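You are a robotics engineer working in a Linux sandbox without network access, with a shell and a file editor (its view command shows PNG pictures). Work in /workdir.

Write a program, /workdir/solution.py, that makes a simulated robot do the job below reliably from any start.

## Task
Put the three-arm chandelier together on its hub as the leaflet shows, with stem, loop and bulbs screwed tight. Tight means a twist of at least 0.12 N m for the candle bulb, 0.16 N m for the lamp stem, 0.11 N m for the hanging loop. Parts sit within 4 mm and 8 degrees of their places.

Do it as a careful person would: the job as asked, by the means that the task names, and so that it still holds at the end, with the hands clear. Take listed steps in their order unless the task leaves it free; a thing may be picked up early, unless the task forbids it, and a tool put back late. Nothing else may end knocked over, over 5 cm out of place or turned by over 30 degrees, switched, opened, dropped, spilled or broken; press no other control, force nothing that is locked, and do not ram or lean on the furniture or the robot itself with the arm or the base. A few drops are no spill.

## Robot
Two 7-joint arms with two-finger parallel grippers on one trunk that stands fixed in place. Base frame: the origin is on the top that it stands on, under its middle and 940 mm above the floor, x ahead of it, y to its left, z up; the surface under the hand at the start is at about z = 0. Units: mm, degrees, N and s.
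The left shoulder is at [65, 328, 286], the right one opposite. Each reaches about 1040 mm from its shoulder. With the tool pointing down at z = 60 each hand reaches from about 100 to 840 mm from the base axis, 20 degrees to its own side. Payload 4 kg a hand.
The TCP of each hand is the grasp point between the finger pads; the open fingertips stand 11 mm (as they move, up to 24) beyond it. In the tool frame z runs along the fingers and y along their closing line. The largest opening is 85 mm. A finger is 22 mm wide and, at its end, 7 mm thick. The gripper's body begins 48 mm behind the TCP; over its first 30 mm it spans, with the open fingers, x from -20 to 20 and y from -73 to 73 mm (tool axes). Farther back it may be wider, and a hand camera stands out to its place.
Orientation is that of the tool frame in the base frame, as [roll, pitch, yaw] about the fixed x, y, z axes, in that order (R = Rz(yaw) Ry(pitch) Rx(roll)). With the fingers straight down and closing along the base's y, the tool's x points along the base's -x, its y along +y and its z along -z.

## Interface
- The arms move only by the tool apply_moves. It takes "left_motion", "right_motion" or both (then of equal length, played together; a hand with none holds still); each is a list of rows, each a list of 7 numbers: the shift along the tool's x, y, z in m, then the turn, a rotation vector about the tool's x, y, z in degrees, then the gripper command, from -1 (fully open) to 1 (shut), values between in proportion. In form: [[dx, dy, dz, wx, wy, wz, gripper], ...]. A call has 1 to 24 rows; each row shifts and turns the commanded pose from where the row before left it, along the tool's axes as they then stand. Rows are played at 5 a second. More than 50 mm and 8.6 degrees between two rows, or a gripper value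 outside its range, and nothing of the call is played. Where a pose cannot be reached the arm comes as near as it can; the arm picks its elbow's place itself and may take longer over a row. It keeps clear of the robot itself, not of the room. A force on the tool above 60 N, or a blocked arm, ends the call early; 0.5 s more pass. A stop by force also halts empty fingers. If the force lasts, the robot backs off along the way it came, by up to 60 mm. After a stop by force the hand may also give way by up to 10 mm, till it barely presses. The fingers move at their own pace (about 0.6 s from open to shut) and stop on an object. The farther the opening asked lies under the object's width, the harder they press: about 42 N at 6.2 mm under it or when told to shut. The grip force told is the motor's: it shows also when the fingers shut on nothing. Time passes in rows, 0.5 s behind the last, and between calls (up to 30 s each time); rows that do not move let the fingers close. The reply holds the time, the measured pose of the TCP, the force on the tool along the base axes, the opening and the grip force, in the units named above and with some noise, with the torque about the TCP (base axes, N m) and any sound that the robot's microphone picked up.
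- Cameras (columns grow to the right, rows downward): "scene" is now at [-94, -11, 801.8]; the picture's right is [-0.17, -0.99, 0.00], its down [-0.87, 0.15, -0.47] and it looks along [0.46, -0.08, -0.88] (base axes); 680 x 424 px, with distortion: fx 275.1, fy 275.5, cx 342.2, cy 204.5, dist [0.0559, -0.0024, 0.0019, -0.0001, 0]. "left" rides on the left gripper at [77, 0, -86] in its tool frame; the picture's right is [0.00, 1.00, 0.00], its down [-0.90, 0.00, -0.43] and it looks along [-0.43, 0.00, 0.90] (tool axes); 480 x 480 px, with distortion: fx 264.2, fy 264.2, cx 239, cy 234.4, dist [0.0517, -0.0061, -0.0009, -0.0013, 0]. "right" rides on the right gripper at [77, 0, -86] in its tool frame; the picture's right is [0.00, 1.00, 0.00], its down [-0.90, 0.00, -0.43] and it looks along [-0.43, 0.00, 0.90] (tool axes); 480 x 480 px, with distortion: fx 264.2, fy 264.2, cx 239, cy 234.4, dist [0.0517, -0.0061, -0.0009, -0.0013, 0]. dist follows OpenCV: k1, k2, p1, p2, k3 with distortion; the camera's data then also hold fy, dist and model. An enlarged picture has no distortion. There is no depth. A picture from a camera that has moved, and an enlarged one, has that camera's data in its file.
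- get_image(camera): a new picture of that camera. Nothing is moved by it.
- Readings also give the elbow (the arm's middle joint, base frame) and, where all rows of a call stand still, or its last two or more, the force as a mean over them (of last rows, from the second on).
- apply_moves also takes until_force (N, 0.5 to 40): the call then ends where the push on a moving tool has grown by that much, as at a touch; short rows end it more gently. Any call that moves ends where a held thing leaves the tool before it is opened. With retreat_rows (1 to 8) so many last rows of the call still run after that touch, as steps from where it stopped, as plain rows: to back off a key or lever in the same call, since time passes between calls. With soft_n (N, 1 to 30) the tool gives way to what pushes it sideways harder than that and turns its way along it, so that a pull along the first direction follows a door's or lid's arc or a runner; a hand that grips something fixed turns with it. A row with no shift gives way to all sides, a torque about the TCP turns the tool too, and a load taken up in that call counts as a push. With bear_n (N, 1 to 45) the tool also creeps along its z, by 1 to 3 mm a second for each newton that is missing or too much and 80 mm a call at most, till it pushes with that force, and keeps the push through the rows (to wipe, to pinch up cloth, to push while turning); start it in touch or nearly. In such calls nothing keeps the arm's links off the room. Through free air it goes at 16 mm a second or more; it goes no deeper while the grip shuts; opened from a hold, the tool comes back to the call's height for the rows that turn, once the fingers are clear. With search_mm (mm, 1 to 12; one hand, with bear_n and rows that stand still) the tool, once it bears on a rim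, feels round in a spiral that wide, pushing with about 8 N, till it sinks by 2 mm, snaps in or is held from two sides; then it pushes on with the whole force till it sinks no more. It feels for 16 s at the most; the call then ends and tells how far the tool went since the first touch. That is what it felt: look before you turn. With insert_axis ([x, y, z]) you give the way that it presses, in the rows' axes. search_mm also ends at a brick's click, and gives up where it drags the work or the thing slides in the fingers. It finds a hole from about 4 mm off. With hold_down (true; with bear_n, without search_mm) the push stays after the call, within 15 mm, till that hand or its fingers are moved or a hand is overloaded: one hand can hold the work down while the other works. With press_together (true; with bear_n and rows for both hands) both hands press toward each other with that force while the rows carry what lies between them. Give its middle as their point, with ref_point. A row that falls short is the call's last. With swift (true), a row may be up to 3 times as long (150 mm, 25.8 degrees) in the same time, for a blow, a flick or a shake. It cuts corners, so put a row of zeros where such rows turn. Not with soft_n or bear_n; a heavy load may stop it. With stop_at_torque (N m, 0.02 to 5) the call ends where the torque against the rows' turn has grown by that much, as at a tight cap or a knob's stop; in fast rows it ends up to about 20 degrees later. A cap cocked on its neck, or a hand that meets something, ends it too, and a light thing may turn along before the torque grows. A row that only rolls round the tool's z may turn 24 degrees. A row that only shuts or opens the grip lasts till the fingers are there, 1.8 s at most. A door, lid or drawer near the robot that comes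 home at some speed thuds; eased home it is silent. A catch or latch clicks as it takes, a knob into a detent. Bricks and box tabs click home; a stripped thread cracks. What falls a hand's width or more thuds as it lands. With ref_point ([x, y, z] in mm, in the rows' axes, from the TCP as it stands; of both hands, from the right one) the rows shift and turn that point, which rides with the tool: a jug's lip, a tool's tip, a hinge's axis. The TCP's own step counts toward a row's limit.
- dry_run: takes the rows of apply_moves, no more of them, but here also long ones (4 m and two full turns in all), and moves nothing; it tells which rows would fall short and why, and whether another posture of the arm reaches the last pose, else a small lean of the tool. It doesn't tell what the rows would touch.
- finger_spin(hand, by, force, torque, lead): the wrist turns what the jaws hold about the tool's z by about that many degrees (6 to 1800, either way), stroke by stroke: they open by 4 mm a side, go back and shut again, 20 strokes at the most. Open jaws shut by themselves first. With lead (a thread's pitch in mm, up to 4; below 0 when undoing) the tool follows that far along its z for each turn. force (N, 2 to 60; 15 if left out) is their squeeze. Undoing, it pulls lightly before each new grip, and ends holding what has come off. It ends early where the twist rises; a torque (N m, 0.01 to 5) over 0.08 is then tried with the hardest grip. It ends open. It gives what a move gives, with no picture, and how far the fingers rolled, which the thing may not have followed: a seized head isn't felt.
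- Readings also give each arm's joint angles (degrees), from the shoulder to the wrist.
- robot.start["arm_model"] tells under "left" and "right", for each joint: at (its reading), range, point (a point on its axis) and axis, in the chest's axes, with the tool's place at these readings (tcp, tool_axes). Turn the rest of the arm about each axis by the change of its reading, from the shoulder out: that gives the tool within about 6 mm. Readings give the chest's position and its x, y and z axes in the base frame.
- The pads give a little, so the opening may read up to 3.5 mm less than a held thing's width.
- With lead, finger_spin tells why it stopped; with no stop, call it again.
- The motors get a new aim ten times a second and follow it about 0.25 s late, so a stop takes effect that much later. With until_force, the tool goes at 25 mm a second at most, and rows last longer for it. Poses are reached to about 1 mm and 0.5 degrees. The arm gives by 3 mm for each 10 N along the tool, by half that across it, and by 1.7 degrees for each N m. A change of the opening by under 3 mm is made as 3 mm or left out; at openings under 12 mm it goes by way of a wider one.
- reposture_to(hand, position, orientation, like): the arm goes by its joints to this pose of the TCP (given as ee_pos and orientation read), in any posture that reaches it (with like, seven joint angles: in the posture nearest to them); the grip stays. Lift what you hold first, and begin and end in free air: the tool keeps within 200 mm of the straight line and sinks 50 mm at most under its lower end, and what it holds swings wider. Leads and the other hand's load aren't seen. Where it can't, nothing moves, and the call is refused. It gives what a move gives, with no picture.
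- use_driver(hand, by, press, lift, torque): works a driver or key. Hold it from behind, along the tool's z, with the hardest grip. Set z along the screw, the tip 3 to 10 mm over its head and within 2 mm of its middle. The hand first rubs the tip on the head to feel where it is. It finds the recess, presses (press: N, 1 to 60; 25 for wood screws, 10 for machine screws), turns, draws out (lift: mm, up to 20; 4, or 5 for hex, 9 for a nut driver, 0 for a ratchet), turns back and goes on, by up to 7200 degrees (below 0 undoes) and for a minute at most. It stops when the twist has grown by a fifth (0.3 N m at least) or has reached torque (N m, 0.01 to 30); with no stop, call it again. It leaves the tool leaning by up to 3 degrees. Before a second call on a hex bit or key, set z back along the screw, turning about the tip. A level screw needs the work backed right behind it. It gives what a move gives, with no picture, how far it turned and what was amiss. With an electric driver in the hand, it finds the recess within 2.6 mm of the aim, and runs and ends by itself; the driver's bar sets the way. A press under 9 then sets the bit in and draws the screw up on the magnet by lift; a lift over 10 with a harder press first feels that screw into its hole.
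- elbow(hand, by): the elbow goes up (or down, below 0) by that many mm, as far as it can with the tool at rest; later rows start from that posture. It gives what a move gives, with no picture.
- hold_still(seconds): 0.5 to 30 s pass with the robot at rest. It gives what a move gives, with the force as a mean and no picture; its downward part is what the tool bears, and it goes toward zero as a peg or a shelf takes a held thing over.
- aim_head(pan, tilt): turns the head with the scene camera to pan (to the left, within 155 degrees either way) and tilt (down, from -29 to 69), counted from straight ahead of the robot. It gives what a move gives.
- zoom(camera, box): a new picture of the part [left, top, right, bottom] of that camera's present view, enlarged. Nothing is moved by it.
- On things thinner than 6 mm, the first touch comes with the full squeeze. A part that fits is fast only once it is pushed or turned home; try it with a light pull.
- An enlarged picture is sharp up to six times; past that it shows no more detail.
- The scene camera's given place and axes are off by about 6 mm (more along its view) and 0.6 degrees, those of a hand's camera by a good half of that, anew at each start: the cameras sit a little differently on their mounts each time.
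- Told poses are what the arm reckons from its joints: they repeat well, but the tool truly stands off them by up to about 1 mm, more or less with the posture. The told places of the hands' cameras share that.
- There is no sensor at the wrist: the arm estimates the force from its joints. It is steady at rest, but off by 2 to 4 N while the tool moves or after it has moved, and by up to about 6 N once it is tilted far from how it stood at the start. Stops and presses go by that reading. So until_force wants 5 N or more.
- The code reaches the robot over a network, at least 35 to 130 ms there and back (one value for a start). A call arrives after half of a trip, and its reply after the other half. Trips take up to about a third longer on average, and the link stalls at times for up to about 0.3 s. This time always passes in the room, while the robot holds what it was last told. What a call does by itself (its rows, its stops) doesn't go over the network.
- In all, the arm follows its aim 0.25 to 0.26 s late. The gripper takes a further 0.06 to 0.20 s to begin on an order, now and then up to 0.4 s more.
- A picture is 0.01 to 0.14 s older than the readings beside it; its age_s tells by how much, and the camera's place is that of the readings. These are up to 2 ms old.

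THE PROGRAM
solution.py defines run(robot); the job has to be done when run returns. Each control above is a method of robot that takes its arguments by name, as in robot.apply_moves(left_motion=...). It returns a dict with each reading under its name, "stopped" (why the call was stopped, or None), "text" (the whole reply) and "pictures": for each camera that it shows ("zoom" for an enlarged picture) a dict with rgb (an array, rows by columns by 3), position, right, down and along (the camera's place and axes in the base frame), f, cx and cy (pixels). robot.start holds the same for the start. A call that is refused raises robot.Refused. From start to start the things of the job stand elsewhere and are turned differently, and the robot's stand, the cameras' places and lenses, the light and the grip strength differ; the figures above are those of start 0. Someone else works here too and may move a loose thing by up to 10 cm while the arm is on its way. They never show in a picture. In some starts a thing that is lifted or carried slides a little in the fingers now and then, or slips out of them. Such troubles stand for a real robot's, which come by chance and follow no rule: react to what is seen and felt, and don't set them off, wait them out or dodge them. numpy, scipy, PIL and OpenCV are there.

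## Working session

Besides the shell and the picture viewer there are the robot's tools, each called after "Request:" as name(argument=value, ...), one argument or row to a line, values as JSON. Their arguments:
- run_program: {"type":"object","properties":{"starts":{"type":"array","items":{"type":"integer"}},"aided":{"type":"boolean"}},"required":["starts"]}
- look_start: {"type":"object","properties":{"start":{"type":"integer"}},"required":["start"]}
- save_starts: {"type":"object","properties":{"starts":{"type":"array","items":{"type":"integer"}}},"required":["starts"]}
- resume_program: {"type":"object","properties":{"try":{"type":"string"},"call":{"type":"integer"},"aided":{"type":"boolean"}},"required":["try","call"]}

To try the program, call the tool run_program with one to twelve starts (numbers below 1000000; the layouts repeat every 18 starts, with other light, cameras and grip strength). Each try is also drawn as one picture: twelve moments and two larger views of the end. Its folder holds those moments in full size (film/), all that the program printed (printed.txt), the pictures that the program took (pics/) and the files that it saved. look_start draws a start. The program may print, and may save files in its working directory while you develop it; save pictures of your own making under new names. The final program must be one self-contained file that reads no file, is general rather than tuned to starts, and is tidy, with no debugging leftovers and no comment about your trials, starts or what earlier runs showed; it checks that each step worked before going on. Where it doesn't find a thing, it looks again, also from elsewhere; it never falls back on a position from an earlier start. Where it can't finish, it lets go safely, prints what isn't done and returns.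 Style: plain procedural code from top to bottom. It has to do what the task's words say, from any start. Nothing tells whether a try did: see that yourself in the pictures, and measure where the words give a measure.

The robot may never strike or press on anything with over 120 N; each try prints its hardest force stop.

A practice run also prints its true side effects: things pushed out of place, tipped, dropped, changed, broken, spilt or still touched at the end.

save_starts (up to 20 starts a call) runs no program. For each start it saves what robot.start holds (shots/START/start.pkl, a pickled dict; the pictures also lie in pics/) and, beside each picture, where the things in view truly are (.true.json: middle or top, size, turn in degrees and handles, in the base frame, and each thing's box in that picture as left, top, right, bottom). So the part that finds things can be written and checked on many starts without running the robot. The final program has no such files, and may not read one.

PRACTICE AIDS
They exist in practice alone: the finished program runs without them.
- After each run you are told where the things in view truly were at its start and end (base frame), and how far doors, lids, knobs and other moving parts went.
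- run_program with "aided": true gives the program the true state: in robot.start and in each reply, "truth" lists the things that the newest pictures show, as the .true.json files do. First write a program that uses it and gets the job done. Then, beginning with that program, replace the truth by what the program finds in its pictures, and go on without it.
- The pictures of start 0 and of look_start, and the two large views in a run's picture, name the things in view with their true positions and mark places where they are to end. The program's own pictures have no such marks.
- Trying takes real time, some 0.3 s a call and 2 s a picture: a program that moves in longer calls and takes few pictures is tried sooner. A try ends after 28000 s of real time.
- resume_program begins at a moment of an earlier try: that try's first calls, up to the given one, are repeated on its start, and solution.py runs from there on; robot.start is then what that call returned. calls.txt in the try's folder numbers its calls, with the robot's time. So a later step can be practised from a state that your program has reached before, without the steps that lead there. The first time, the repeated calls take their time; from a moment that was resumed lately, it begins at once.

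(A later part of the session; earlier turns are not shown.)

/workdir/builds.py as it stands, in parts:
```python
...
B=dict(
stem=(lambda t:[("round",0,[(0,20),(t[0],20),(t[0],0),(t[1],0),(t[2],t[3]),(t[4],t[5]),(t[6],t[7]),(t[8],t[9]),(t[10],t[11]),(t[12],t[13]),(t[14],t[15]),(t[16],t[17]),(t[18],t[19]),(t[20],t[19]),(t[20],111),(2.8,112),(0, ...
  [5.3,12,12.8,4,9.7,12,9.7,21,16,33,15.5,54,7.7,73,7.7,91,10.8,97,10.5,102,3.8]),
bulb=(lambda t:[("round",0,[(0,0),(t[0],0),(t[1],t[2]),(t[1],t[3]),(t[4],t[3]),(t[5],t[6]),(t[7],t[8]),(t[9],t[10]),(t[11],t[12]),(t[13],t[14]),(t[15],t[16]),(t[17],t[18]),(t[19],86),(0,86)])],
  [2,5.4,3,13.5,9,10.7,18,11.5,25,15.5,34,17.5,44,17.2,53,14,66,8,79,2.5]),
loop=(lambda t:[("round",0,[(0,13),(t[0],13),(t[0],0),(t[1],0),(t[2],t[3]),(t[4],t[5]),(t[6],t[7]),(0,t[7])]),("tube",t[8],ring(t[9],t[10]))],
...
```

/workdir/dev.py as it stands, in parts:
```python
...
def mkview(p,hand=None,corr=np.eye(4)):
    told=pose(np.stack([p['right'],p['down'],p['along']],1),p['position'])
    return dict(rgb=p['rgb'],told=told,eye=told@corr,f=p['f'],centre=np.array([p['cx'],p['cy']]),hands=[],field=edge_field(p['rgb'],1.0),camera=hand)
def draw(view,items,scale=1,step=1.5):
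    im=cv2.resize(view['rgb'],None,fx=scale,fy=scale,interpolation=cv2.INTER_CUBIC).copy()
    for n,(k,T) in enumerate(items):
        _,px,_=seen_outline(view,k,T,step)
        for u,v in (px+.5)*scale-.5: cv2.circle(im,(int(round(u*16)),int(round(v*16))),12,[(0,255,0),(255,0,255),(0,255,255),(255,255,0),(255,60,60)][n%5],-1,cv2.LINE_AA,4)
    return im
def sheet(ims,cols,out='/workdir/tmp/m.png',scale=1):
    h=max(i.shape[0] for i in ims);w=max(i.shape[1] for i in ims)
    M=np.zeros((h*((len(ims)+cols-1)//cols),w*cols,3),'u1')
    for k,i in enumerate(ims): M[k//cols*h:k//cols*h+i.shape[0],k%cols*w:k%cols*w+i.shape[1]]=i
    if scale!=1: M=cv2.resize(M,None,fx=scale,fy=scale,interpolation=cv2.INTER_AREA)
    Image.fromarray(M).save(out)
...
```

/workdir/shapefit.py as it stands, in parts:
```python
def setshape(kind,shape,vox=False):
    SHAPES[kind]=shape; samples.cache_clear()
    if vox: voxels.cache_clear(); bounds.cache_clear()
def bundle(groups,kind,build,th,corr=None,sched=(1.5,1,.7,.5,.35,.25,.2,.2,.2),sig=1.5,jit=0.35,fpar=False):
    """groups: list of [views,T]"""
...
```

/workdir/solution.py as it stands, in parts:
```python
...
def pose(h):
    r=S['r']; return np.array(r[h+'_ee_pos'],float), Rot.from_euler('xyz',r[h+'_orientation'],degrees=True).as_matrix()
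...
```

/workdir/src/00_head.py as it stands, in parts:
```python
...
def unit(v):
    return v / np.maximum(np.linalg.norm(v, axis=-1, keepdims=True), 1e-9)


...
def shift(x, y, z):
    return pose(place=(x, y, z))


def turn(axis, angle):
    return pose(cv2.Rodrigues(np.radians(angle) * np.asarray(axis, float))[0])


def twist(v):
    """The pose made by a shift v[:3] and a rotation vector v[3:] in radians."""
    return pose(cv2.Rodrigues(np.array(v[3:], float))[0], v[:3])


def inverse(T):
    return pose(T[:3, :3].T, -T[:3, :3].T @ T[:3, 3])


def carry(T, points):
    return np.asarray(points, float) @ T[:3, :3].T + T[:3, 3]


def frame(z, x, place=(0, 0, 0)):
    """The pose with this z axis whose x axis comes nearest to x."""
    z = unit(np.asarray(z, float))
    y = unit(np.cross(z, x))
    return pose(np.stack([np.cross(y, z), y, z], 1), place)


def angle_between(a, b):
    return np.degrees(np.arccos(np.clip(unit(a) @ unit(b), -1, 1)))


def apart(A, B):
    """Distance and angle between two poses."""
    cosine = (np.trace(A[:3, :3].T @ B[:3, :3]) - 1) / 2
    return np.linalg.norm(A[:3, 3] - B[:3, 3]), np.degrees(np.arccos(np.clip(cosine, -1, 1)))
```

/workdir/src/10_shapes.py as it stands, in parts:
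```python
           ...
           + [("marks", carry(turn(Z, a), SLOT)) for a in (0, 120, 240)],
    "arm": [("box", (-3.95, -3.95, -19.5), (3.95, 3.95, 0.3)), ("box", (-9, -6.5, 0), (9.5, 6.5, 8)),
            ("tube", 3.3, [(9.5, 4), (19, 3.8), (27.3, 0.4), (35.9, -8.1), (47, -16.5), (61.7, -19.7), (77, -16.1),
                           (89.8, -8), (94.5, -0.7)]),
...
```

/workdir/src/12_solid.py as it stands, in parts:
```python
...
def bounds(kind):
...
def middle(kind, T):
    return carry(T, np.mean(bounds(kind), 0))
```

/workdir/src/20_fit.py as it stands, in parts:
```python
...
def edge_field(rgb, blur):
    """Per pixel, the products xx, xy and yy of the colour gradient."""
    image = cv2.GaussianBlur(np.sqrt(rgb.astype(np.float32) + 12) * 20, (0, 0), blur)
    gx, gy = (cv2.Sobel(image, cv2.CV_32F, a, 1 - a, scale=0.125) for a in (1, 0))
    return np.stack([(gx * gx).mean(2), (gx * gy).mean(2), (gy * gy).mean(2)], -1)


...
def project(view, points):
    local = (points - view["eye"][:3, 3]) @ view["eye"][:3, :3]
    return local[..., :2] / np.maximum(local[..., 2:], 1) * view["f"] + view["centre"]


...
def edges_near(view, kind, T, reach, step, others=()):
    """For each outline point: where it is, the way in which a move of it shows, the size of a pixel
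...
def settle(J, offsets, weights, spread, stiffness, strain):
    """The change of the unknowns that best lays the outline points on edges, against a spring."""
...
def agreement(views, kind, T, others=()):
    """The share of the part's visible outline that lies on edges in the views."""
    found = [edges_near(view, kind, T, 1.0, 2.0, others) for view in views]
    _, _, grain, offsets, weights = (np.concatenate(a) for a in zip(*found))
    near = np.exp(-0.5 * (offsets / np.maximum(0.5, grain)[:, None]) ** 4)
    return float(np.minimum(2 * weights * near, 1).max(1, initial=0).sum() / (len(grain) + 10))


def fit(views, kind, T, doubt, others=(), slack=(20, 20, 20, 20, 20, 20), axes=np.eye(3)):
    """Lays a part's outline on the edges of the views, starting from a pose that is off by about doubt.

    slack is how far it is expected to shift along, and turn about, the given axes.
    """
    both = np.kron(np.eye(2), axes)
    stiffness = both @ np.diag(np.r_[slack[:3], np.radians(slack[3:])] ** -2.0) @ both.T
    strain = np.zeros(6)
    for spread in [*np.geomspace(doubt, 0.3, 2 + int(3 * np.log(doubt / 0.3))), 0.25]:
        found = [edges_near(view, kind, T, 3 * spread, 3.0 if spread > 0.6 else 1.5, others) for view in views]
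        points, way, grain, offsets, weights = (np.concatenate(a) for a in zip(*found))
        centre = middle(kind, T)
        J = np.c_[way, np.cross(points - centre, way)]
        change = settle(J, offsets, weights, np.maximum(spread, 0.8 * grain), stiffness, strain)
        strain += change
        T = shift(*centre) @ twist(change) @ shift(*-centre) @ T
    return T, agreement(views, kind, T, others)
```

```bash
cd /workdir
cat > src/30_robot.py <<'E'
# ---------------------------------------------------------------- talking to the robot

HANDS = ("left", "right")
OTHER = {"left": "right", "right": "left"}
link = {}
hands = {hand: {} for hand in HANDS}
things = []


class Trouble(Exception):
    """A step did not go as planned."""


def take_readings(reply):
    for hand, state in hands.items():
        if hand + "_ee_pos" in reply:
            axes = Rotation.from_euler("xyz", reply[hand + "_orientation"], degrees=True).as_matrix()
            state.update(tool=pose(axes, reply[hand + "_ee_pos"]), width=float(reply[hand + "_gripper_width"]),
                         joints=np.array(reply[hand + "_joint angles"]), elbow=np.array(reply[hand + "_elbow"]),
                         force=np.array(reply[hand + "_force"]), torque=np.array(reply[hand + "_torque"]))


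def call(control, **arguments):
    robot = link["robot"]
    try:
        reply = getattr(robot, control)(**arguments)
    except robot.Refused as refusal:
        raise Trouble(f"{control} was refused: {refusal}") from refusal
    take_readings(reply)
    return reply


def camera_pose(picture):
    return frame(picture["along"], picture["right"], picture["position"])


def connect(robot):
    link["robot"] = robot
    things.clear()
    take_readings(robot.start)
    chest = pose(np.array(robot.start["chest axes"]).T, robot.start["chest position"])
    for hand, state in hands.items():
        model = robot.start["arm_model"][hand]
        foot, shoulder, _, elbow, _, wrist, _, tcp = carry(chest, [*model["point"], model["tcp"]])
        picture = robot.start["pictures"][hand]
        state.update(foot=foot, shoulder=shoulder, opening=85.0, load=None, correction=np.eye(4),
                     lengths=np.linalg.norm(np.diff([shoulder, elbow, wrist, tcp], axis=0), axis=1),
                     mount=inverse(state["tool"]) @ camera_pose(picture),
                     f=picture["f"], centre=np.array([picture["cx"], picture["cy"]]))


def rows_along(path, opening):
    """The rows of apply_moves that lead from the first pose of a path through the others."""
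    grip = float(np.clip(1 - opening / 42.5, -1, 1))
    steps = [inverse(A) @ B for A, B in zip(path[:-1], path[1:])]
    return [[*(step[:3, 3] / 1000).tolist(), *Rotation.from_matrix(step[:3, :3]).as_rotvec(degrees=True).tolist(), grip]
            for step in steps]


def sweep(A, B, extra_roll=0, stride=45.0, swing=8.0):
    """Poses on the straight way from A to B; the tool may roll a whole turn more on it."""
    axis = unit(np.cross(A[:3, 2], B[:3, 2]))
    tilt = angle_between(A[:3, 2], B[:3, 2])
    rest = (turn(axis, tilt) @ A)[:3, :3].T @ B[:3, :3]
    roll = np.degrees(np.arctan2(rest[1, 0], rest[0, 0])) + extra_roll
    n = int(max(apart(A, B)[0] / stride, np.hypot(tilt, roll) / swing)) + 1
    return [pose((turn(axis, tilt * s) @ A @ turn(Z, roll * s))[:3, :3], A[:3, 3] * (1 - s) + B[:3, 3] * s)
            for s in np.arange(1, n + 1) / n]


def play(hand, path, **options):
    """Moves a hand through the poses of a path; gives the reason if it was stopped."""
    while path:
        n = len(path) if len(path) <= 24 else min(24, len(path) - 4)
        rows = rows_along([hands[hand]["tool"], *path[:n]], hands[hand]["opening"])
        stopped = call("apply_moves", **{hand + "_motion": rows}, **options)["stopped"]
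        if stopped:
            return stopped
        path = path[n:]
    return None


def glide(hand, goal, stride=25.0, **options):
    return play(hand, sweep(hands[hand]["tool"], goal, stride=stride), **options)


def set_fingers(hand, opening):
    hands[hand]["opening"] = opening
    play(hand, [hands[hand]["tool"]])


def snap(hand, target, size):
    """A view from a hand's camera, enlarged to about this size round a point."""
    state = hands[hand]
    camera = dict(state, eye=state["tool"] @ state["mount"] @ state["correction"])
    half = np.clip(state["f"] * size / 2 / max(carry(inverse(camera["eye"]), target)[2], 30), 40, 240)
    u, v = np.clip(project(camera, np.asarray(target, float)), half, 480 - half)
    return enlarge(hand, [u - half, v - half, u + half, v + half])


def enlarge(camera, box):
    picture = call("zoom", camera=camera, box=[int(round(a)) for a in box])["pictures"]["zoom"]
    correction = hands[camera]["correction"] if camera in hands else np.eye(4)
    return dict(camera=camera, rgb=picture["rgb"], field=edge_field(picture["rgb"], 1.0),
                eye=camera_pose(picture) @ correction, f=picture["f"], centre=np.array([picture["cx"], picture["cy"]]),
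                hands=[(state["tool"], state["width"]) for state in hands.values()])


E
cat > devtail.py <<'E'

# ======== development only
import pickle as _pk, time as _time, os as _os
np.set_printoptions(precision=2,suppress=True,linewidth=200)
_log=open('log.txt','w'); _n=[0]; _clock=[0]; TRUTH=[None]
def note(*a): print('[%d %.0f]'%(_n[0],_clock[0]),*a,file=_log,flush=True)
def rpy(T): return Rotation.from_matrix(T[:3,:3]).as_euler('xyz',degrees=True)
_call=call
_STD=('clock','left_','right_','chest','head pan','left joints','right joints')
def call(control,**k):
    r=_call(control,**k); _n[0]+=control!='dry_run'
    _clock[0]=r.get('clock',_clock[0])
    if r.get('truth'): TRUTH[0]=r['truth']
    if control not in('zoom','dry_run','get_image'):
        h=k.get('hand') or ('left' if 'left_motion' in k else 'right')
        extra=[l for l in r['text'].split('\n') if not l.startswith(_STD)]
        s=hands[h]
        note('   .',control,h[0],{a:(len(b) if a.endswith('motion') else b) for a,b in k.items() if a not in('hand','position','orientation','like')},s['tool'][:3,3],'F',s['force'],'M',s['torque'],'w',s['width'],'g',r.get(h+'_grip_force'),'j7',s['joints'][6],r['stopped'] or '',extra or '')
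    elif control=='dry_run' and 'every row' not in r['text']: note('   . dry',r['text'][:260])
    return r
_enlarge=enlarge; _views=[]
def enlarge(camera,box):
    v=_enlarge(camera,box); v['n']=_n[0]
    _os.makedirs('v',exist_ok=True)
    d={k:x for k,x in v.items() if k!='field'}; d['rgb']=cv2.imencode('.jpg',v['rgb'],[1,98,cv2.IMWRITE_JPEG_SAMPLING_FACTOR,cv2.IMWRITE_JPEG_SAMPLING_FACTOR_444])[1]; d['truth']=TRUTH[0]; d['state']=(hands,things)
    _pk.dump(d,open('v/%04d.pkl'%_n[0],'wb'))
    return v
def truth(name): return [(t['centre'],t['yaw'],t['tilt']) for t in TRUTH[0] or [] if name in t['name']]
E
cat > build.sh <<'E'
#!/bin/bash
# build.sh            -> final;   build.sh dev [exp.py] -> with logging
cd /workdir; cat src/*.py > solution.py
if [ -n "$1" ]; then cat devtail.py >> solution.py; shift; for f in "$@"; do cat $f >> solution.py; done; fi
python3 -c "import ast;ast.parse(open('/workdir/solution.py').read())"
E
chmod +x build.sh
cat >> dev.py <<'E'
def load(run,n=None):
    d=sorted(glob.glob(f'/workdir/runs/{run}'))[-1]
    if n is None: return [int(f[-8:-4]) for f in sorted(glob.glob(d+'/v/*.pkl'))]
    v=pickle.load(open(d+'/v/%04d.pkl'%n,'rb')); v['rgb']=cv2.imdecode(v['rgb'],1); v['field']=edge_field(v['rgb'],1.0); return v
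def label(im,t): im=im.copy(); cv2.putText(im,str(t),(4,22),0,.7,(255,255,0),2); return im
E
cat > exp0.py <<'E'
DOWN=frame(-Z,-X)
def begin(robot):
    st=robot.start
    class R0: start=_pk.load(open('/workdir/shots/0/start.pkl','rb'))
    connect(R0); link['robot']=robot; take_readings(st)
    c=_pk.load(open('/workdir/tmp/corr0.pkl','rb'))
    for h in HANDS: hands[h]['correction']=c[h]
def go(h,*goals):
    for G in goals:
        for e in (0,360,-360):
            rows=rows_along([hands[h]['tool'],*sweep(hands[h]['tool'],G,e,100,30)],hands[h]['opening'])
            if 'every row' in call('dry_run',**{h+'_motion':rows})['text']: break
        else: note('NO WAY'); e=0
        play(h,sweep(hands[h]['tool'],G,e))
P=_pk.load(open('/workdir/tmp/P0.pkl','rb'))
HUB=shift(357.3,1.6,82)@turn(Z,178.1)
E
cat > exp1.py <<'E'
def run(robot):
    begin(robot)
    A=P['arm2']
    s=carry(A,(96,0,36)); G=frame(-Z,A[:3,2],(s[0],s[1],26.5))
    note(s)
    go('right',shift(380,-250,300)@DOWN)
    hands['left']['opening']=40
    for x in (1,-1):
        G=frame(-Z+np.array([-.15,.1,0]),x*A[:3,2]); G[:3,3]=s-G[:3,2]*16
        if 'every' in call('dry_run',left_motion=rows_along([hands['left']['tool'],*sweep(hands['left']['tool'],G,0,100,30)],40))['text']: break
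    go('left',G@shift(0,0,-60)); glide('left',G,until_force=10); set_fingers('left',0)
    inhand=inverse(hands['left']['tool'])@A
    glide('left',shift(0,0,80)@G)
    v=snap('left',middle('arm',hands['left']['tool']@inhand),200)
    T,sc=fit([v],'arm',hands['left']['tool']@inhand,3); note('own',apart(T,hands['left']['tool']@inhand),sc,truth('arm'))
    # handover
    zl=unit(np.array([0,-1,-1.])); zr=unit(np.array([0,1,-1.]))
    L=frame(zl,-zr*np.sign(inhand[0,2]),(400,200,200))
    go('left',L)
    A=hands['left']['tool']@inhand
    R=A@frame(-Z,X,(3,0,25))
    R2=R@turn(Z,180)
    if R2[0,0]>R[0,0]: R=R2
    hands['right']['opening']=40
    go('right',R@shift(0,0,-70))
    call('hold_still',seconds=.5)
    V=[snap(h,middle('arm',A),170) for h in HANDS]
    T,sc=fit(V,'arm',A,3); note('both',apart(T,A),sc,middle('arm',T),truth('arm'))
    R=T@inverse(A)@R
    glide('right',R,until_force=10); set_fingers('right',0)
    V=[snap(h,T[:3,3],100) for h in HANDS]
    set_fingers('left',45); glide('left',hands['left']['tool']@shift(0,0,-70))
    inhand=inverse(R)@T
    for a in (0,40,-40,-80):
        go('right',R@turn(Z,a)); call('hold_still',seconds=.5)
        A=hands['right']['tool']@inhand
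        V=[snap(h,middle('arm',A),170) for h in HANDS]+[snap('left',A[:3,3],50)]
        T,sc=fit(V,'arm',A,2); note('after',(inverse(A)@T)[:3,3],rpy(inverse(A)@T),sc)
    _pk.dump(inhand,open('inhand.pkl','wb'))
E
./build.sh dev exp0.py exp1.py
```

```text
(no output)
```

Request:
run_program(
  starts=[0],
  aided=true,
)

```text
start 0: the program ran to its end; ended at 40 s after 46 calls; force stops 0; side effects: pl arm is still touched; picture: runs/008_start0/film.png
truly, at the start (base frame, mm): lamp arm middle [188.0, 143.0, 14.0], turned 137.0 degrees; drip cup middle [163.0, -206.0, 12.0], turned 111.0 degrees; candle sleeve middle [171.0, -390.0, 23.0], turned -168.0 degrees; lamp arm middle [343.0, 225.0, 23.0], turned 49.0 degrees; drip cup middle [310.0, -196.0, 15.0], turned -92.0 degrees; candle sleeve middle [274.0, -131.0, 23.0], turned 148.0 degrees; lamp arm middle [601.0, 117.0, 10.0], turned 123.0 degrees; drip cup middle [389.0, -137.0, 12.0], turned 137.0 degrees; candle sleeve middle [557.0, -233.0, 13.0], turned -92.0 degrees; hub cover middle [421.0, 309.0, 17.0], turned -9.0 degrees; candle bulb middle [420.0, -244.0, 26.0], turned -120.0 degrees; candle bulb middle [297.0, -286.0, 26.0], turned 93.0 degrees; candle bulb middle [504.0, -347.0, 26.0], turned -72.0 degrees; lamp stem middle [497.0, -161.0, 25.0], turned 115.0 degrees; hanging loop middle [441.0, -306.0, 17.0], turned -101.0 degrees; lamp hub middle [357.0, 2.0, 73.0], turned -92.0 degrees
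truly, at the end (base frame, mm): lamp arm middle [491.0, 188.0, 153.0], turned -88.0 degrees; drip cup middle [163.0, -206.0, 12.0], turned 111.0 degrees; candle sleeve middle [171.0, -390.0, 23.0], turned -168.0 degrees; lamp arm middle [343.0, 225.0, 23.0], turned 49.0 degrees; drip cup middle [310.0, -196.0, 15.0], turned -92.0 degrees; candle sleeve middle [274.0, -131.0, 23.0], turned 148.0 degrees; lamp arm middle [601.0, 117.0, 10.0], turned 123.0 degrees; drip cup middle [389.0, -137.0, 12.0], turned 137.0 degrees; candle sleeve middle [557.0, -233.0, 13.0], turned -92.0 degrees; hub cover middle [421.0, 309.0, 17.0], turned -9.0 degrees; candle bulb middle [420.0, -244.0, 26.0], turned -120.0 degrees; candle bulb middle [297.0, -286.0, 26.0], turned 93.0 degrees; candle bulb middle [504.0, -347.0, 26.0], turned -72.0 degrees; lamp stem middle [497.0, -161.0, 25.0], turned 115.0 degrees; hanging loop middle [441.0, -306.0, 17.0], turned -101.0 degrees; lamp arm board middle [357.0, 225.0, 20.0], turned -90.0 degrees
```

```bash
cd /workdir; cat > show.py <<'E'
exec(open('/workdir/dev.py').read())
run=sys.argv[1]; cols=int(sys.argv[2]); sc=float(sys.argv[3]); N=load(run)
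if len(sys.argv)>4: N=[n for n in N if any((int(a.split('-')[0])<=n<=int(a.split('-')[-1])) for a in sys.argv[4:])]
sheet([label(load(run,n)['rgb'],n) for n in N],cols,scale=sc)
E
R=$(ls runs | tail -1); cat runs/$R/log.txt; python3 show.py $R 6 0.6
```

```text
[0 0] [142.36 158.15  12.27]
[1 2]    . apply_moves r {'right_motion': 5} [ 379.4 -250.8  300.2] F [0.7 0.5 1. ] M [-0.24  0.21  0.2 ] w 85.2 g 0.0 j7 165.7  
[2 5]    . apply_moves l {'left_motion': 10} [153.4 150.2  87.7] F [-1.5 -2.2  1.3] M [ 0.32 -0.04 -0.04] w 40.4 g 0.0 j7 120.1  
[3 8]    . apply_moves l {'left_motion': 3, 'until_force': 10} [144.8 156.4  28. ] F [-0.6 -0.9  0.3] M [ 0.22  0.15 -0.1 ] w 40.4 g 0.1 j7 126.7  
[4 9]    . apply_moves l {'left_motion': 1} [144.8 156.4  28.1] F [-0.7 -0.9  0.8] M [ 0.19  0.15 -0.07] w 18.4 g 41.7 j7 126.7  
[5 12]    . apply_moves l {'left_motion': 4} [145.  157.1 107.1] F [-0.6 -1.6  0.6] M [-0.02  0.02 -0.15] w 18.4 g 42.7 j7 102.1  
[6 12] own (np.float64(3.5499198163528067), np.float64(2.227238563423149)) 0.6550866599030167 [([190.0, 144.0, 94.0], 139.0, 96), ([343.0, 225.0, 23.0], 49.0, 80), ([601.0, 117.0, 10.0], 123.0, 96), ([357.0, 225.0, 20.0], -90.0, 0)]
[7 15]    . apply_moves l {'left_motion': 8} [400.4 202.5 201.9] F [ 0.2 -1.4 -0.8] M [-0.01 -0.08 -0.04] w 18.4 g 41.9 j7 154.4  
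[8 20]    . apply_moves r {'right_motion': 22} [492.6 158.1 243.1] F [ 3.6  2.3 -0.9] M [-0.41  0.19  0.27] w 40.4 g 0.0 j7 28.7  
[9 21]    . hold_still r {'seconds': 0.5} [492.7 157.8 243.6] F [ 3.7  2.5 -0.8] M [-0.41  0.2   0.27] w 40.4 g 0.0 j7 28.8  
[11 21] both (np.float64(5.116804485669647), np.float64(2.045004421177654)) 0.6863891772473001 [442.78 211.65 183.31] [([443.0, 212.0, 184.0], -173.0, 52), ([343.0, 225.0, 23.0], 49.0, 80), ([601.0, 117.0, 10.0], 123.0, 96), ([357.0, 225.0, 20.0], -90.0, 0)]
[12 25]    . apply_moves r {'right_motion': 3, 'until_force': 10} [490.1 213.2 194.1] F [ 3.   1.1 -0.5] M [-0.25  0.12  0.27] w 40.4 g 0.1 j7 32.3  
[13 26]    . apply_moves r {'right_motion': 1} [490.  213.2 194. ] F [ 3.3  1.4 -0.1] M [-0.31  0.16  0.32] w 14.0 g 41.6 j7 33.6  
[16 27]    . apply_moves l {'left_motion': 1} [399.1 201.6 201.5] F [-0.8 -1.4  0.6] M [ 0.19 -0.14  0.09] w 44.8 g 0.1 j7 154.4  
[17 28]    . apply_moves l {'left_motion': 3} [398.4 251.5 251.3] F [-0.1  0.   0.2] M [ 0.09 -0.02  0.03] w 44.8 g 0.0 j7 150.2  
[18 29]    . apply_moves r {'right_motion': 1} [490.  212.5 194.1] F [ 4.3  1.4 -0.3] M [-0.29  0.24  0.39] w 14.0 g 41.4 j7 32.6  
[19 30]    . hold_still r {'seconds': 0.5} [490.  212.5 193.8] F [ 4.   1.6 -0.4] M [-0.29  0.22  0.37] w 14.0 g 41.5 j7 32.5  
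[22 30] after [-0.64 -0.21  0.83] [ 0.47  0.35 -0.27] 0.7502111357926367
[23 32]    . apply_moves r {'right_motion': 5} [490.5 213.7 193.5] F [ 3.8  1.4 -1.5] M [-0.27  0.12  0.25] w 14.0 g 41.6 j7 -6.5  
[24 33]    . hold_still r {'seconds': 0.5} [490.1 213.4 194.3] F [ 3.9  1.5 -1.4] M [-0.31  0.14  0.24] w 14.0 g 42.1 j7 -6.4  
[27 33] after [-0.41 -0.29  0.09] [-0.24  0.16 -0.25] 0.6969386140033327
[28 36]    . apply_moves r {'right_motion': 10} [489.8 213.6 193.2] F [ 3.7  1.4 -1.4] M [-0.28  0.18  0.24] w 14.0 g 42.2 j7 70.6  
[29 37]    . hold_still r {'seconds': 0.5} [489.8 213.5 193.5] F [ 3.6  1.5 -1.4] M [-0.29  0.15  0.24] w 14.0 g 42.0 j7 70.5  
[32 37] after [-1.18 -0.94  1.08] [-0.16  0.96  0.07] 0.6844269369315248
[33 39]    . apply_moves r {'right_motion': 6} [490.5 212.6 194.1] F [ 3.1  1.5 -0.2] M [-0.26  0.14  0.34] w 14.0 g 41.6 j7 107.3  
[34 40]    . hold_still r {'seconds': 0.5} [490.3 212.7 193.9] F [ 2.9  1.5 -0.2] M [-0.27  0.13  0.32] w 14.0 g 42.0 j7 107.3  
[37 40] after [-1.35  0.07  0.46] [1.05 0.4  0.25] 0.715368412630628
```

View /workdir/tmp/m.png

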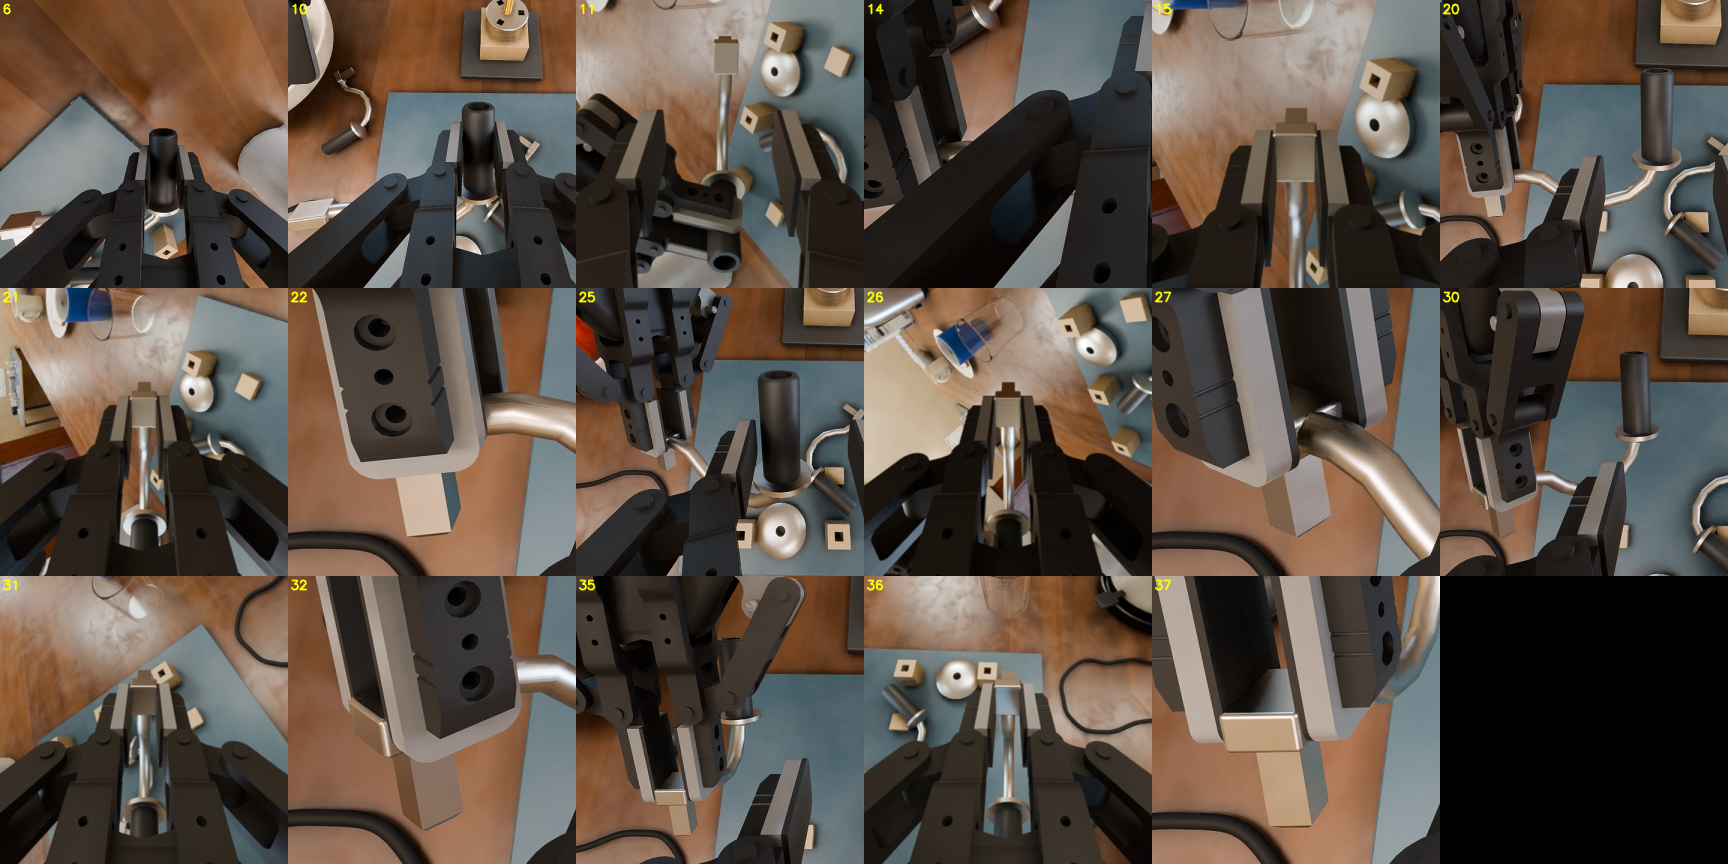

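```bash
cd /workdir; python3 - <<'E'
s=open('/workdir/src/20_fit.py').read()
s=s[:s.index('def fit(')]
s+='''def fit_all(views, bodies, doubt, others=(), loose=None):
    """Lays the outlines of bodies on the edges of the views, from poses that are off by about doubt.

    A body is (kind, pose, slack); the slack is how far it may be off along and about its own axes.
    loose gives the same for cameras that may be off on their mounts.
    The result is the poses, their agreement with the views, and the corrections of the loose cameras.
    """
    loose = loose or {}
    views = [dict(view) for view in views]
    kinds, poses, slacks = (list(a) for a in zip(*bodies))
    slack = np.array(slacks + [(0.15,) * 3 + (0.01,) * 3] * len(views) + list(loose.values()), float)
    stiffness = np.diag((slack * np.repeat([1, np.pi / 180], 3)).ravel() ** -2)
    mount = {camera: len(bodies) + len(views) + k for k, camera in enumerate(loose)}
    strain = np.zeros(slack.shape)
    for spread in [*np.geomspace(doubt, 0.3, 2 + int(2.5 * np.log(doubt / 0.3))), 0.22]:
        rows = []
        centres = [middle(kind, T) for kind, T in zip(kinds, poses)]
        for b, v in np.ndindex(len(bodies), len(views)):
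            rest = [*others, *(pair for k, pair in enumerate(zip(kinds, poses)) if k != b)]
            points, way, grain, offsets, weights = edges_near(views[v], kinds[b], poses[b], 3 * spread,
                                                              3.0 if spread > 0.6 else 1.5, rest)
            J = np.zeros((len(points), *slack.shape))
            J[:, b] = np.c_[way, np.cross(points - centres[b], way)] @ np.kron(np.eye(2), poses[b][:3, :3])
            points, way = carry(inverse(views[v]["eye"]), points), way @ views[v]["eye"][:3, :3]
            J[:, len(bodies) + v] = -np.c_[way, np.cross(points, way)]
            if views[v]["camera"] in mount:
                J[:, mount[views[v]["camera"]]] = J[:, len(bodies) + v]
            rows.append((J.reshape(len(points), slack.size), offsets, weights, np.maximum(spread, 0.8 * grain)))
        change = settle(*(np.concatenate(a) for a in zip(*rows)), stiffness, strain.ravel()).reshape(-1, 6)
        strain += change
        for b, kind in enumerate(kinds):
            centre = np.mean(bounds(kind), 0)
            poses[b] = poses[b] @ shift(*centre) @ twist(change[b]) @ shift(*-centre)
        for view, own in zip(views, change[len(bodies):]):
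            view["eye"] = view["eye"] @ twist(own + (change[mount[view["camera"]]] if view["camera"] in mount else 0))
    scores = [agreement(views, kind, T, [*others, *(pair for k, pair in enumerate(zip(kinds, poses)) if k != b)])
              for b, (kind, T) in enumerate(zip(kinds, poses))]
    return poses, scores, {camera: twist(strain[k]) for camera, k in mount.items()}


def fit(views, kind, T, doubt, others=(), slack=(15, 15, 15, 15, 15, 15), loose=None):
    poses, scores, _ = fit_all(views, [(kind, T, slack)], doubt, others, loose)
    return poses[0], scores[0]


'''
open('/workdir/src/20_fit.py','w').write(s)
exec(open('/workdir/dev.py').read());exec(open('/workdir/shapefit.py').read());exec(open('/workdir/builds.py').read())
L=pickle.load(open('/workdir/runs/006_start0/log.pkl','rb'));corr=pickle.load(open('tmp/corr0.pkl','rb'));P=pickle.load(open('tmp/P0.pkl','rb'))
inh=pickle.load(open('runs/008_start0/inhand.pkl','rb'))
b,th=B['arm'];th=[3.95,3.95,-19.5,-9,7,9.5,8,3.3,19,3.8,27.3,.4,35.9,-8.1,47,-16.5,61.7,-19.7,77,-16.1,89.8,-8,94.5,-.7,96,.8,15,6,9,9.45,59,8.2,61,6.3]
setshape('arm',b(np.array(th)),True)
G=[]
for n in (20,25,30,35):
    V=[load('008*',n+i) for i in range(3)];T=V[0]['hands'][1][0]@inh
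    (T,),s,c=fit_all(V,[('arm',T,(5,)*6)],2,loose=dict(left=(1,1,1,.1,.1,.1)))
    for v in V:
        if v['camera']=='left': v['eye']=v['eye']@c['left']
    G.append([V,T]);I=inverse(V[0]['hands'][1][0])@T;print(s,c['left'][:3,3],I[:3,3],rpy(I))
for n in ('arm','arm2'):
    V=[mkview(l['pic'],l['hand'],corr[l['hand']]) for l in L if l['name']==n]
    G.append([V,fit(V,'arm',P[n],2)[0]])
th=bundle(G,'arm',b,th,None,sched=(.5,.35,.3,.25,.2,.15,.15),sig=.4);print(th)
sheet([draw(g[0][i],[('arm',g[1])]) for i in (0,2) for g in G[:4]],4)
E
```

```text
[0.7681609623298211] [ 0.01 -0.41  0.37] [ 3.37  0.52 24.07] [ 178.8    -0.51 -179.52]
[0.7108460746684102] [ 0.54 -0.13  0.6 ] [ 3.24  0.05 24.8 ] [-179.41   -0.27  179.68]
[0.7278709259558982] [ 0.54 -0.22 -0.4 ] [ 3.54 -0.74 24.16] [-179.58   -0.72 -179.8 ]
[0.7731580837242724] [ 0.33 -0.51  0.18] [ 3.79 -0.39 24.14] [-178.19   -0.42  179.72]
jit [[-0.02 -0.02  0.03 -0.11 -0.01  0.11 -0.03 -0.07  0.09 -0.15  0.24 -0.09  0.11  0.14 -0.11 -0.14  0.31 -0.19 -0.23  0.11]
 [-0.06 -0.06  0.12 -0.06  0.15 -0.1   0.08 -0.04 -0.03  0.08  0.11 -0.18 -0.02  0.38 -0.23 -0.13  0.13 -0.03 -0.12  0.02]
 [ 0.1  -0.07 -0.03 -0.2   0.14  0.05  0.07 -0.08  0.02 -0.05  0.02  0.03 -0.4   0.1   0.05  0.25  0.2  -0.57  0.31  0.06]]
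[  4.06   4.   -19.13  -8.78   6.44   9.64   7.36   2.87  18.84   3.45  27.02   0.31  35.73  -8.24  46.9  -16.48  61.55 -19.44  77.01 -15.83  89.58  -7.62
  94.38  -0.62  95.9    1.14  14.91   6.33   9.45   9.44  59.36   8.26  61.43   6.33]
```

View /workdir/tmp/m.png

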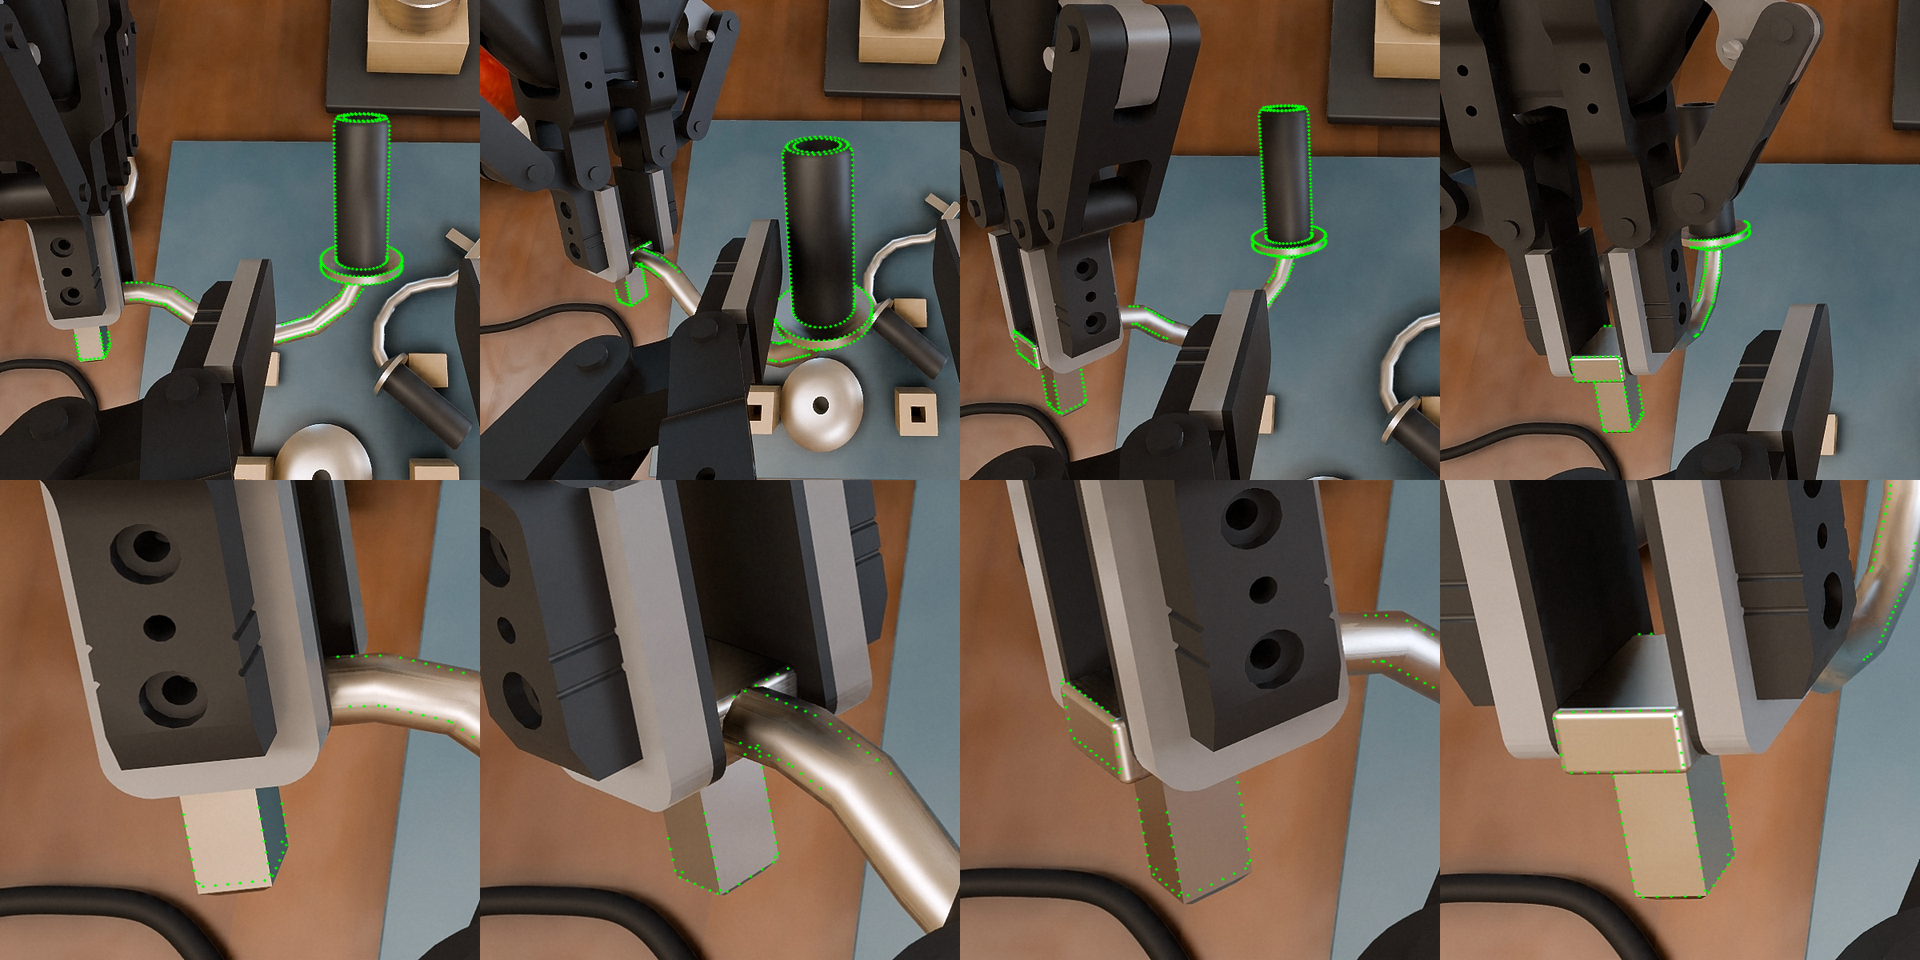

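```bash
cd /workdir; python3 - <<'E'
s=open('/workdir/src/10_shapes.py').read()
s=s.replace('("box", (-3.95, -3.95, -19.5), (3.95, 3.95, 0.3)), ("box", (-9, -6.5, 0), (9.5, 6.5, 8))','("box", (-4, -4, -20), (4, 4, 0)), ("box", (-9, -6.9, 0), (9.3, 6.9, 7.8))').replace('"tube", 3.3','"tube", 3.5')
open('/workdir/src/10_shapes.py','w').write(s)
E
cat >> exp0.py <<'E'
def look_pose(h,target,az,el,dist):
    # camera at azimuth az / elevation el from the target, camera side up
    d=np.array([np.cos(np.radians(az))*np.cos(np.radians(el)),np.sin(np.radians(az))*np.cos(np.radians(el)),np.sin(np.radians(el))])
    T=frame(-d,Z)@turn(Y,12); T[:3,3]=np.array(target)+d*dist-T[:3,:3]@hands[h]['mount'][:3,3]; return T
def d6(A,B): D=inverse(A)@B; return np.r_[D[:3,3],rpy(D)]
def still(h,n,**k): return call('apply_moves',**{h+'_motion':[[0,0,0,0,0,0,float(np.clip(1-hands[h]['opening']/42.5,-1,1))]]*n},**k)
E
cat > exp1.py <<'E'
def run(robot):
    begin(robot); hands['right']['opening']=0
    inh=_pk.load(open('/workdir/runs/008_start0/inhand.pkl','rb'))
    go('left',shift(0,100,80)@hands['left']['tool'])
    rel=shift(19,0,0); hub=HUB
    go('right',shift(0,0,100)@hands['right']['tool'],hub@rel@shift(0,0,120)@inverse(inh))
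    go('left',look_pose('left',carry(hub@rel,(30,0,10)),100,35,260))
    glide('right',hub@rel@shift(0,0,30)@inverse(inh))
    for i in range(3):
        still('right',1)
        A=hands['right']['tool']@inh
        V=[snap(h,carry(A,(0,0,-20)),80) for h in HANDS]+[snap('left',middle('arm',A),170)]
        (A,H),s,c=fit_all(V,[('arm',A,(3,)*6),('hub',HUB,(1,1,1,.2,.2,.3))],1.5,loose=dict(left=(1,1,1,.1,.1,.1)))
        inh=inverse(hands['right']['tool'])@A; hub=H
        note(s,'rel',d6(H@rel,A@shift(0,0,-20)),'hub',d6(HUB,H),'inh',inh[:3,3],rpy(inh))
        if i<2: glide('right',hub@rel@shift(0,0,(23,22)[i])@inverse(inh))
    st=glide('right',hub@rel@shift(0,0,0)@inverse(inh),stride=2,until_force=6)
    note('rel',d6(hub@rel,hands['right']['tool']@inh))
    if d6(hub@rel,hands['right']['tool']@inh)[2]>3:
        still('right',3,bear_n=10,search_mm=2)
        note('rel',d6(hub@rel,hands['right']['tool']@inh))
    V=[snap(h,carry(hub@rel,(0,0,0)),80) for h in HANDS]
    set_fingers('right',24); glide('right',shift(0,0,60)@hands['right']['tool'])
    A=hub@rel
    V=[snap('right',middle('arm',A),170),snap('left',middle('arm',A),170)]
    (A,H),s,c=fit_all(V,[('arm',A,(3,)*6),('hub',HUB,(1,1,1,.5,.5,.5))],1.5,loose=dict(left=(1,1,1,.1,.1,.1)))
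    note(s,'rel',d6(H@rel,A),'hub',d6(HUB,H),truth('arm'),truth('hub'))
E
./build.sh dev exp0.py exp1.py
```

```text
(no output)
```

Request:
resume_program(
  try="008_start0",
  call=46,
  aided=true,
)

```text
start 0: the program ran to its end; ended at 62 s after 32 calls; force stops 0; side effects: none; picture: runs/009_start0/film.png
truly, at the start (base frame, mm): lamp arm middle [188.0, 143.0, 14.0], turned 137.0 degrees; drip cup middle [163.0, -206.0, 12.0], turned 111.0 degrees; candle sleeve middle [171.0, -390.0, 23.0], turned -168.0 degrees; lamp arm middle [343.0, 225.0, 23.0], turned 49.0 degrees; drip cup middle [310.0, -196.0, 15.0], turned -92.0 degrees; candle sleeve middle [274.0, -131.0, 23.0], turned 148.0 degrees; lamp arm middle [601.0, 117.0, 10.0], turned 123.0 degrees; drip cup middle [389.0, -137.0, 12.0], turned 137.0 degrees; candle sleeve middle [557.0, -233.0, 13.0], turned -92.0 degrees; hub cover middle [421.0, 309.0, 17.0], turned -9.0 degrees; candle bulb middle [420.0, -244.0, 26.0], turned -120.0 degrees; candle bulb middle [297.0, -286.0, 26.0], turned 93.0 degrees; candle bulb middle [504.0, -347.0, 26.0], turned -72.0 degrees; lamp stem middle [497.0, -161.0, 25.0], turned 115.0 degrees; hanging loop middle [441.0, -306.0, 17.0], turned -101.0 degrees; lamp hub middle [357.0, 2.0, 73.0], turned -92.0 degrees
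truly, at the end (base frame, mm): lamp arm middle [286.0, 3.0, 100.0], turned 179.0 degrees; drip cup middle [163.0, -206.0, 12.0], turned 111.0 degrees; candle sleeve middle [171.0, -390.0, 23.0], turned -168.0 degrees; lamp arm middle [343.0, 225.0, 23.0], turned 49.0 degrees; drip cup middle [310.0, -196.0, 15.0], turned -92.0 degrees; candle sleeve middle [274.0, -131.0, 23.0], turned 148.0 degrees; lamp arm middle [601.0, 117.0, 10.0], turned 123.0 degrees; drip cup middle [389.0, -137.0, 12.0], turned 137.0 degrees; candle sleeve middle [557.0, -233.0, 13.0], turned -92.0 degrees; hub cover middle [421.0, 309.0, 17.0], turned -9.0 degrees; candle bulb middle [420.0, -244.0, 26.0], turned -120.0 degrees; candle bulb middle [297.0, -286.0, 26.0], turned 93.0 degrees; candle bulb middle [504.0, -347.0, 26.0], turned -72.0 degrees; lamp stem middle [497.0, -161.0, 25.0], turned 115.0 degrees; hanging loop middle [441.0, -306.0, 17.0], turned -101.0 degrees; lamp hub middle [357.0, 2.0, 73.0], turned -91.0 degrees
```

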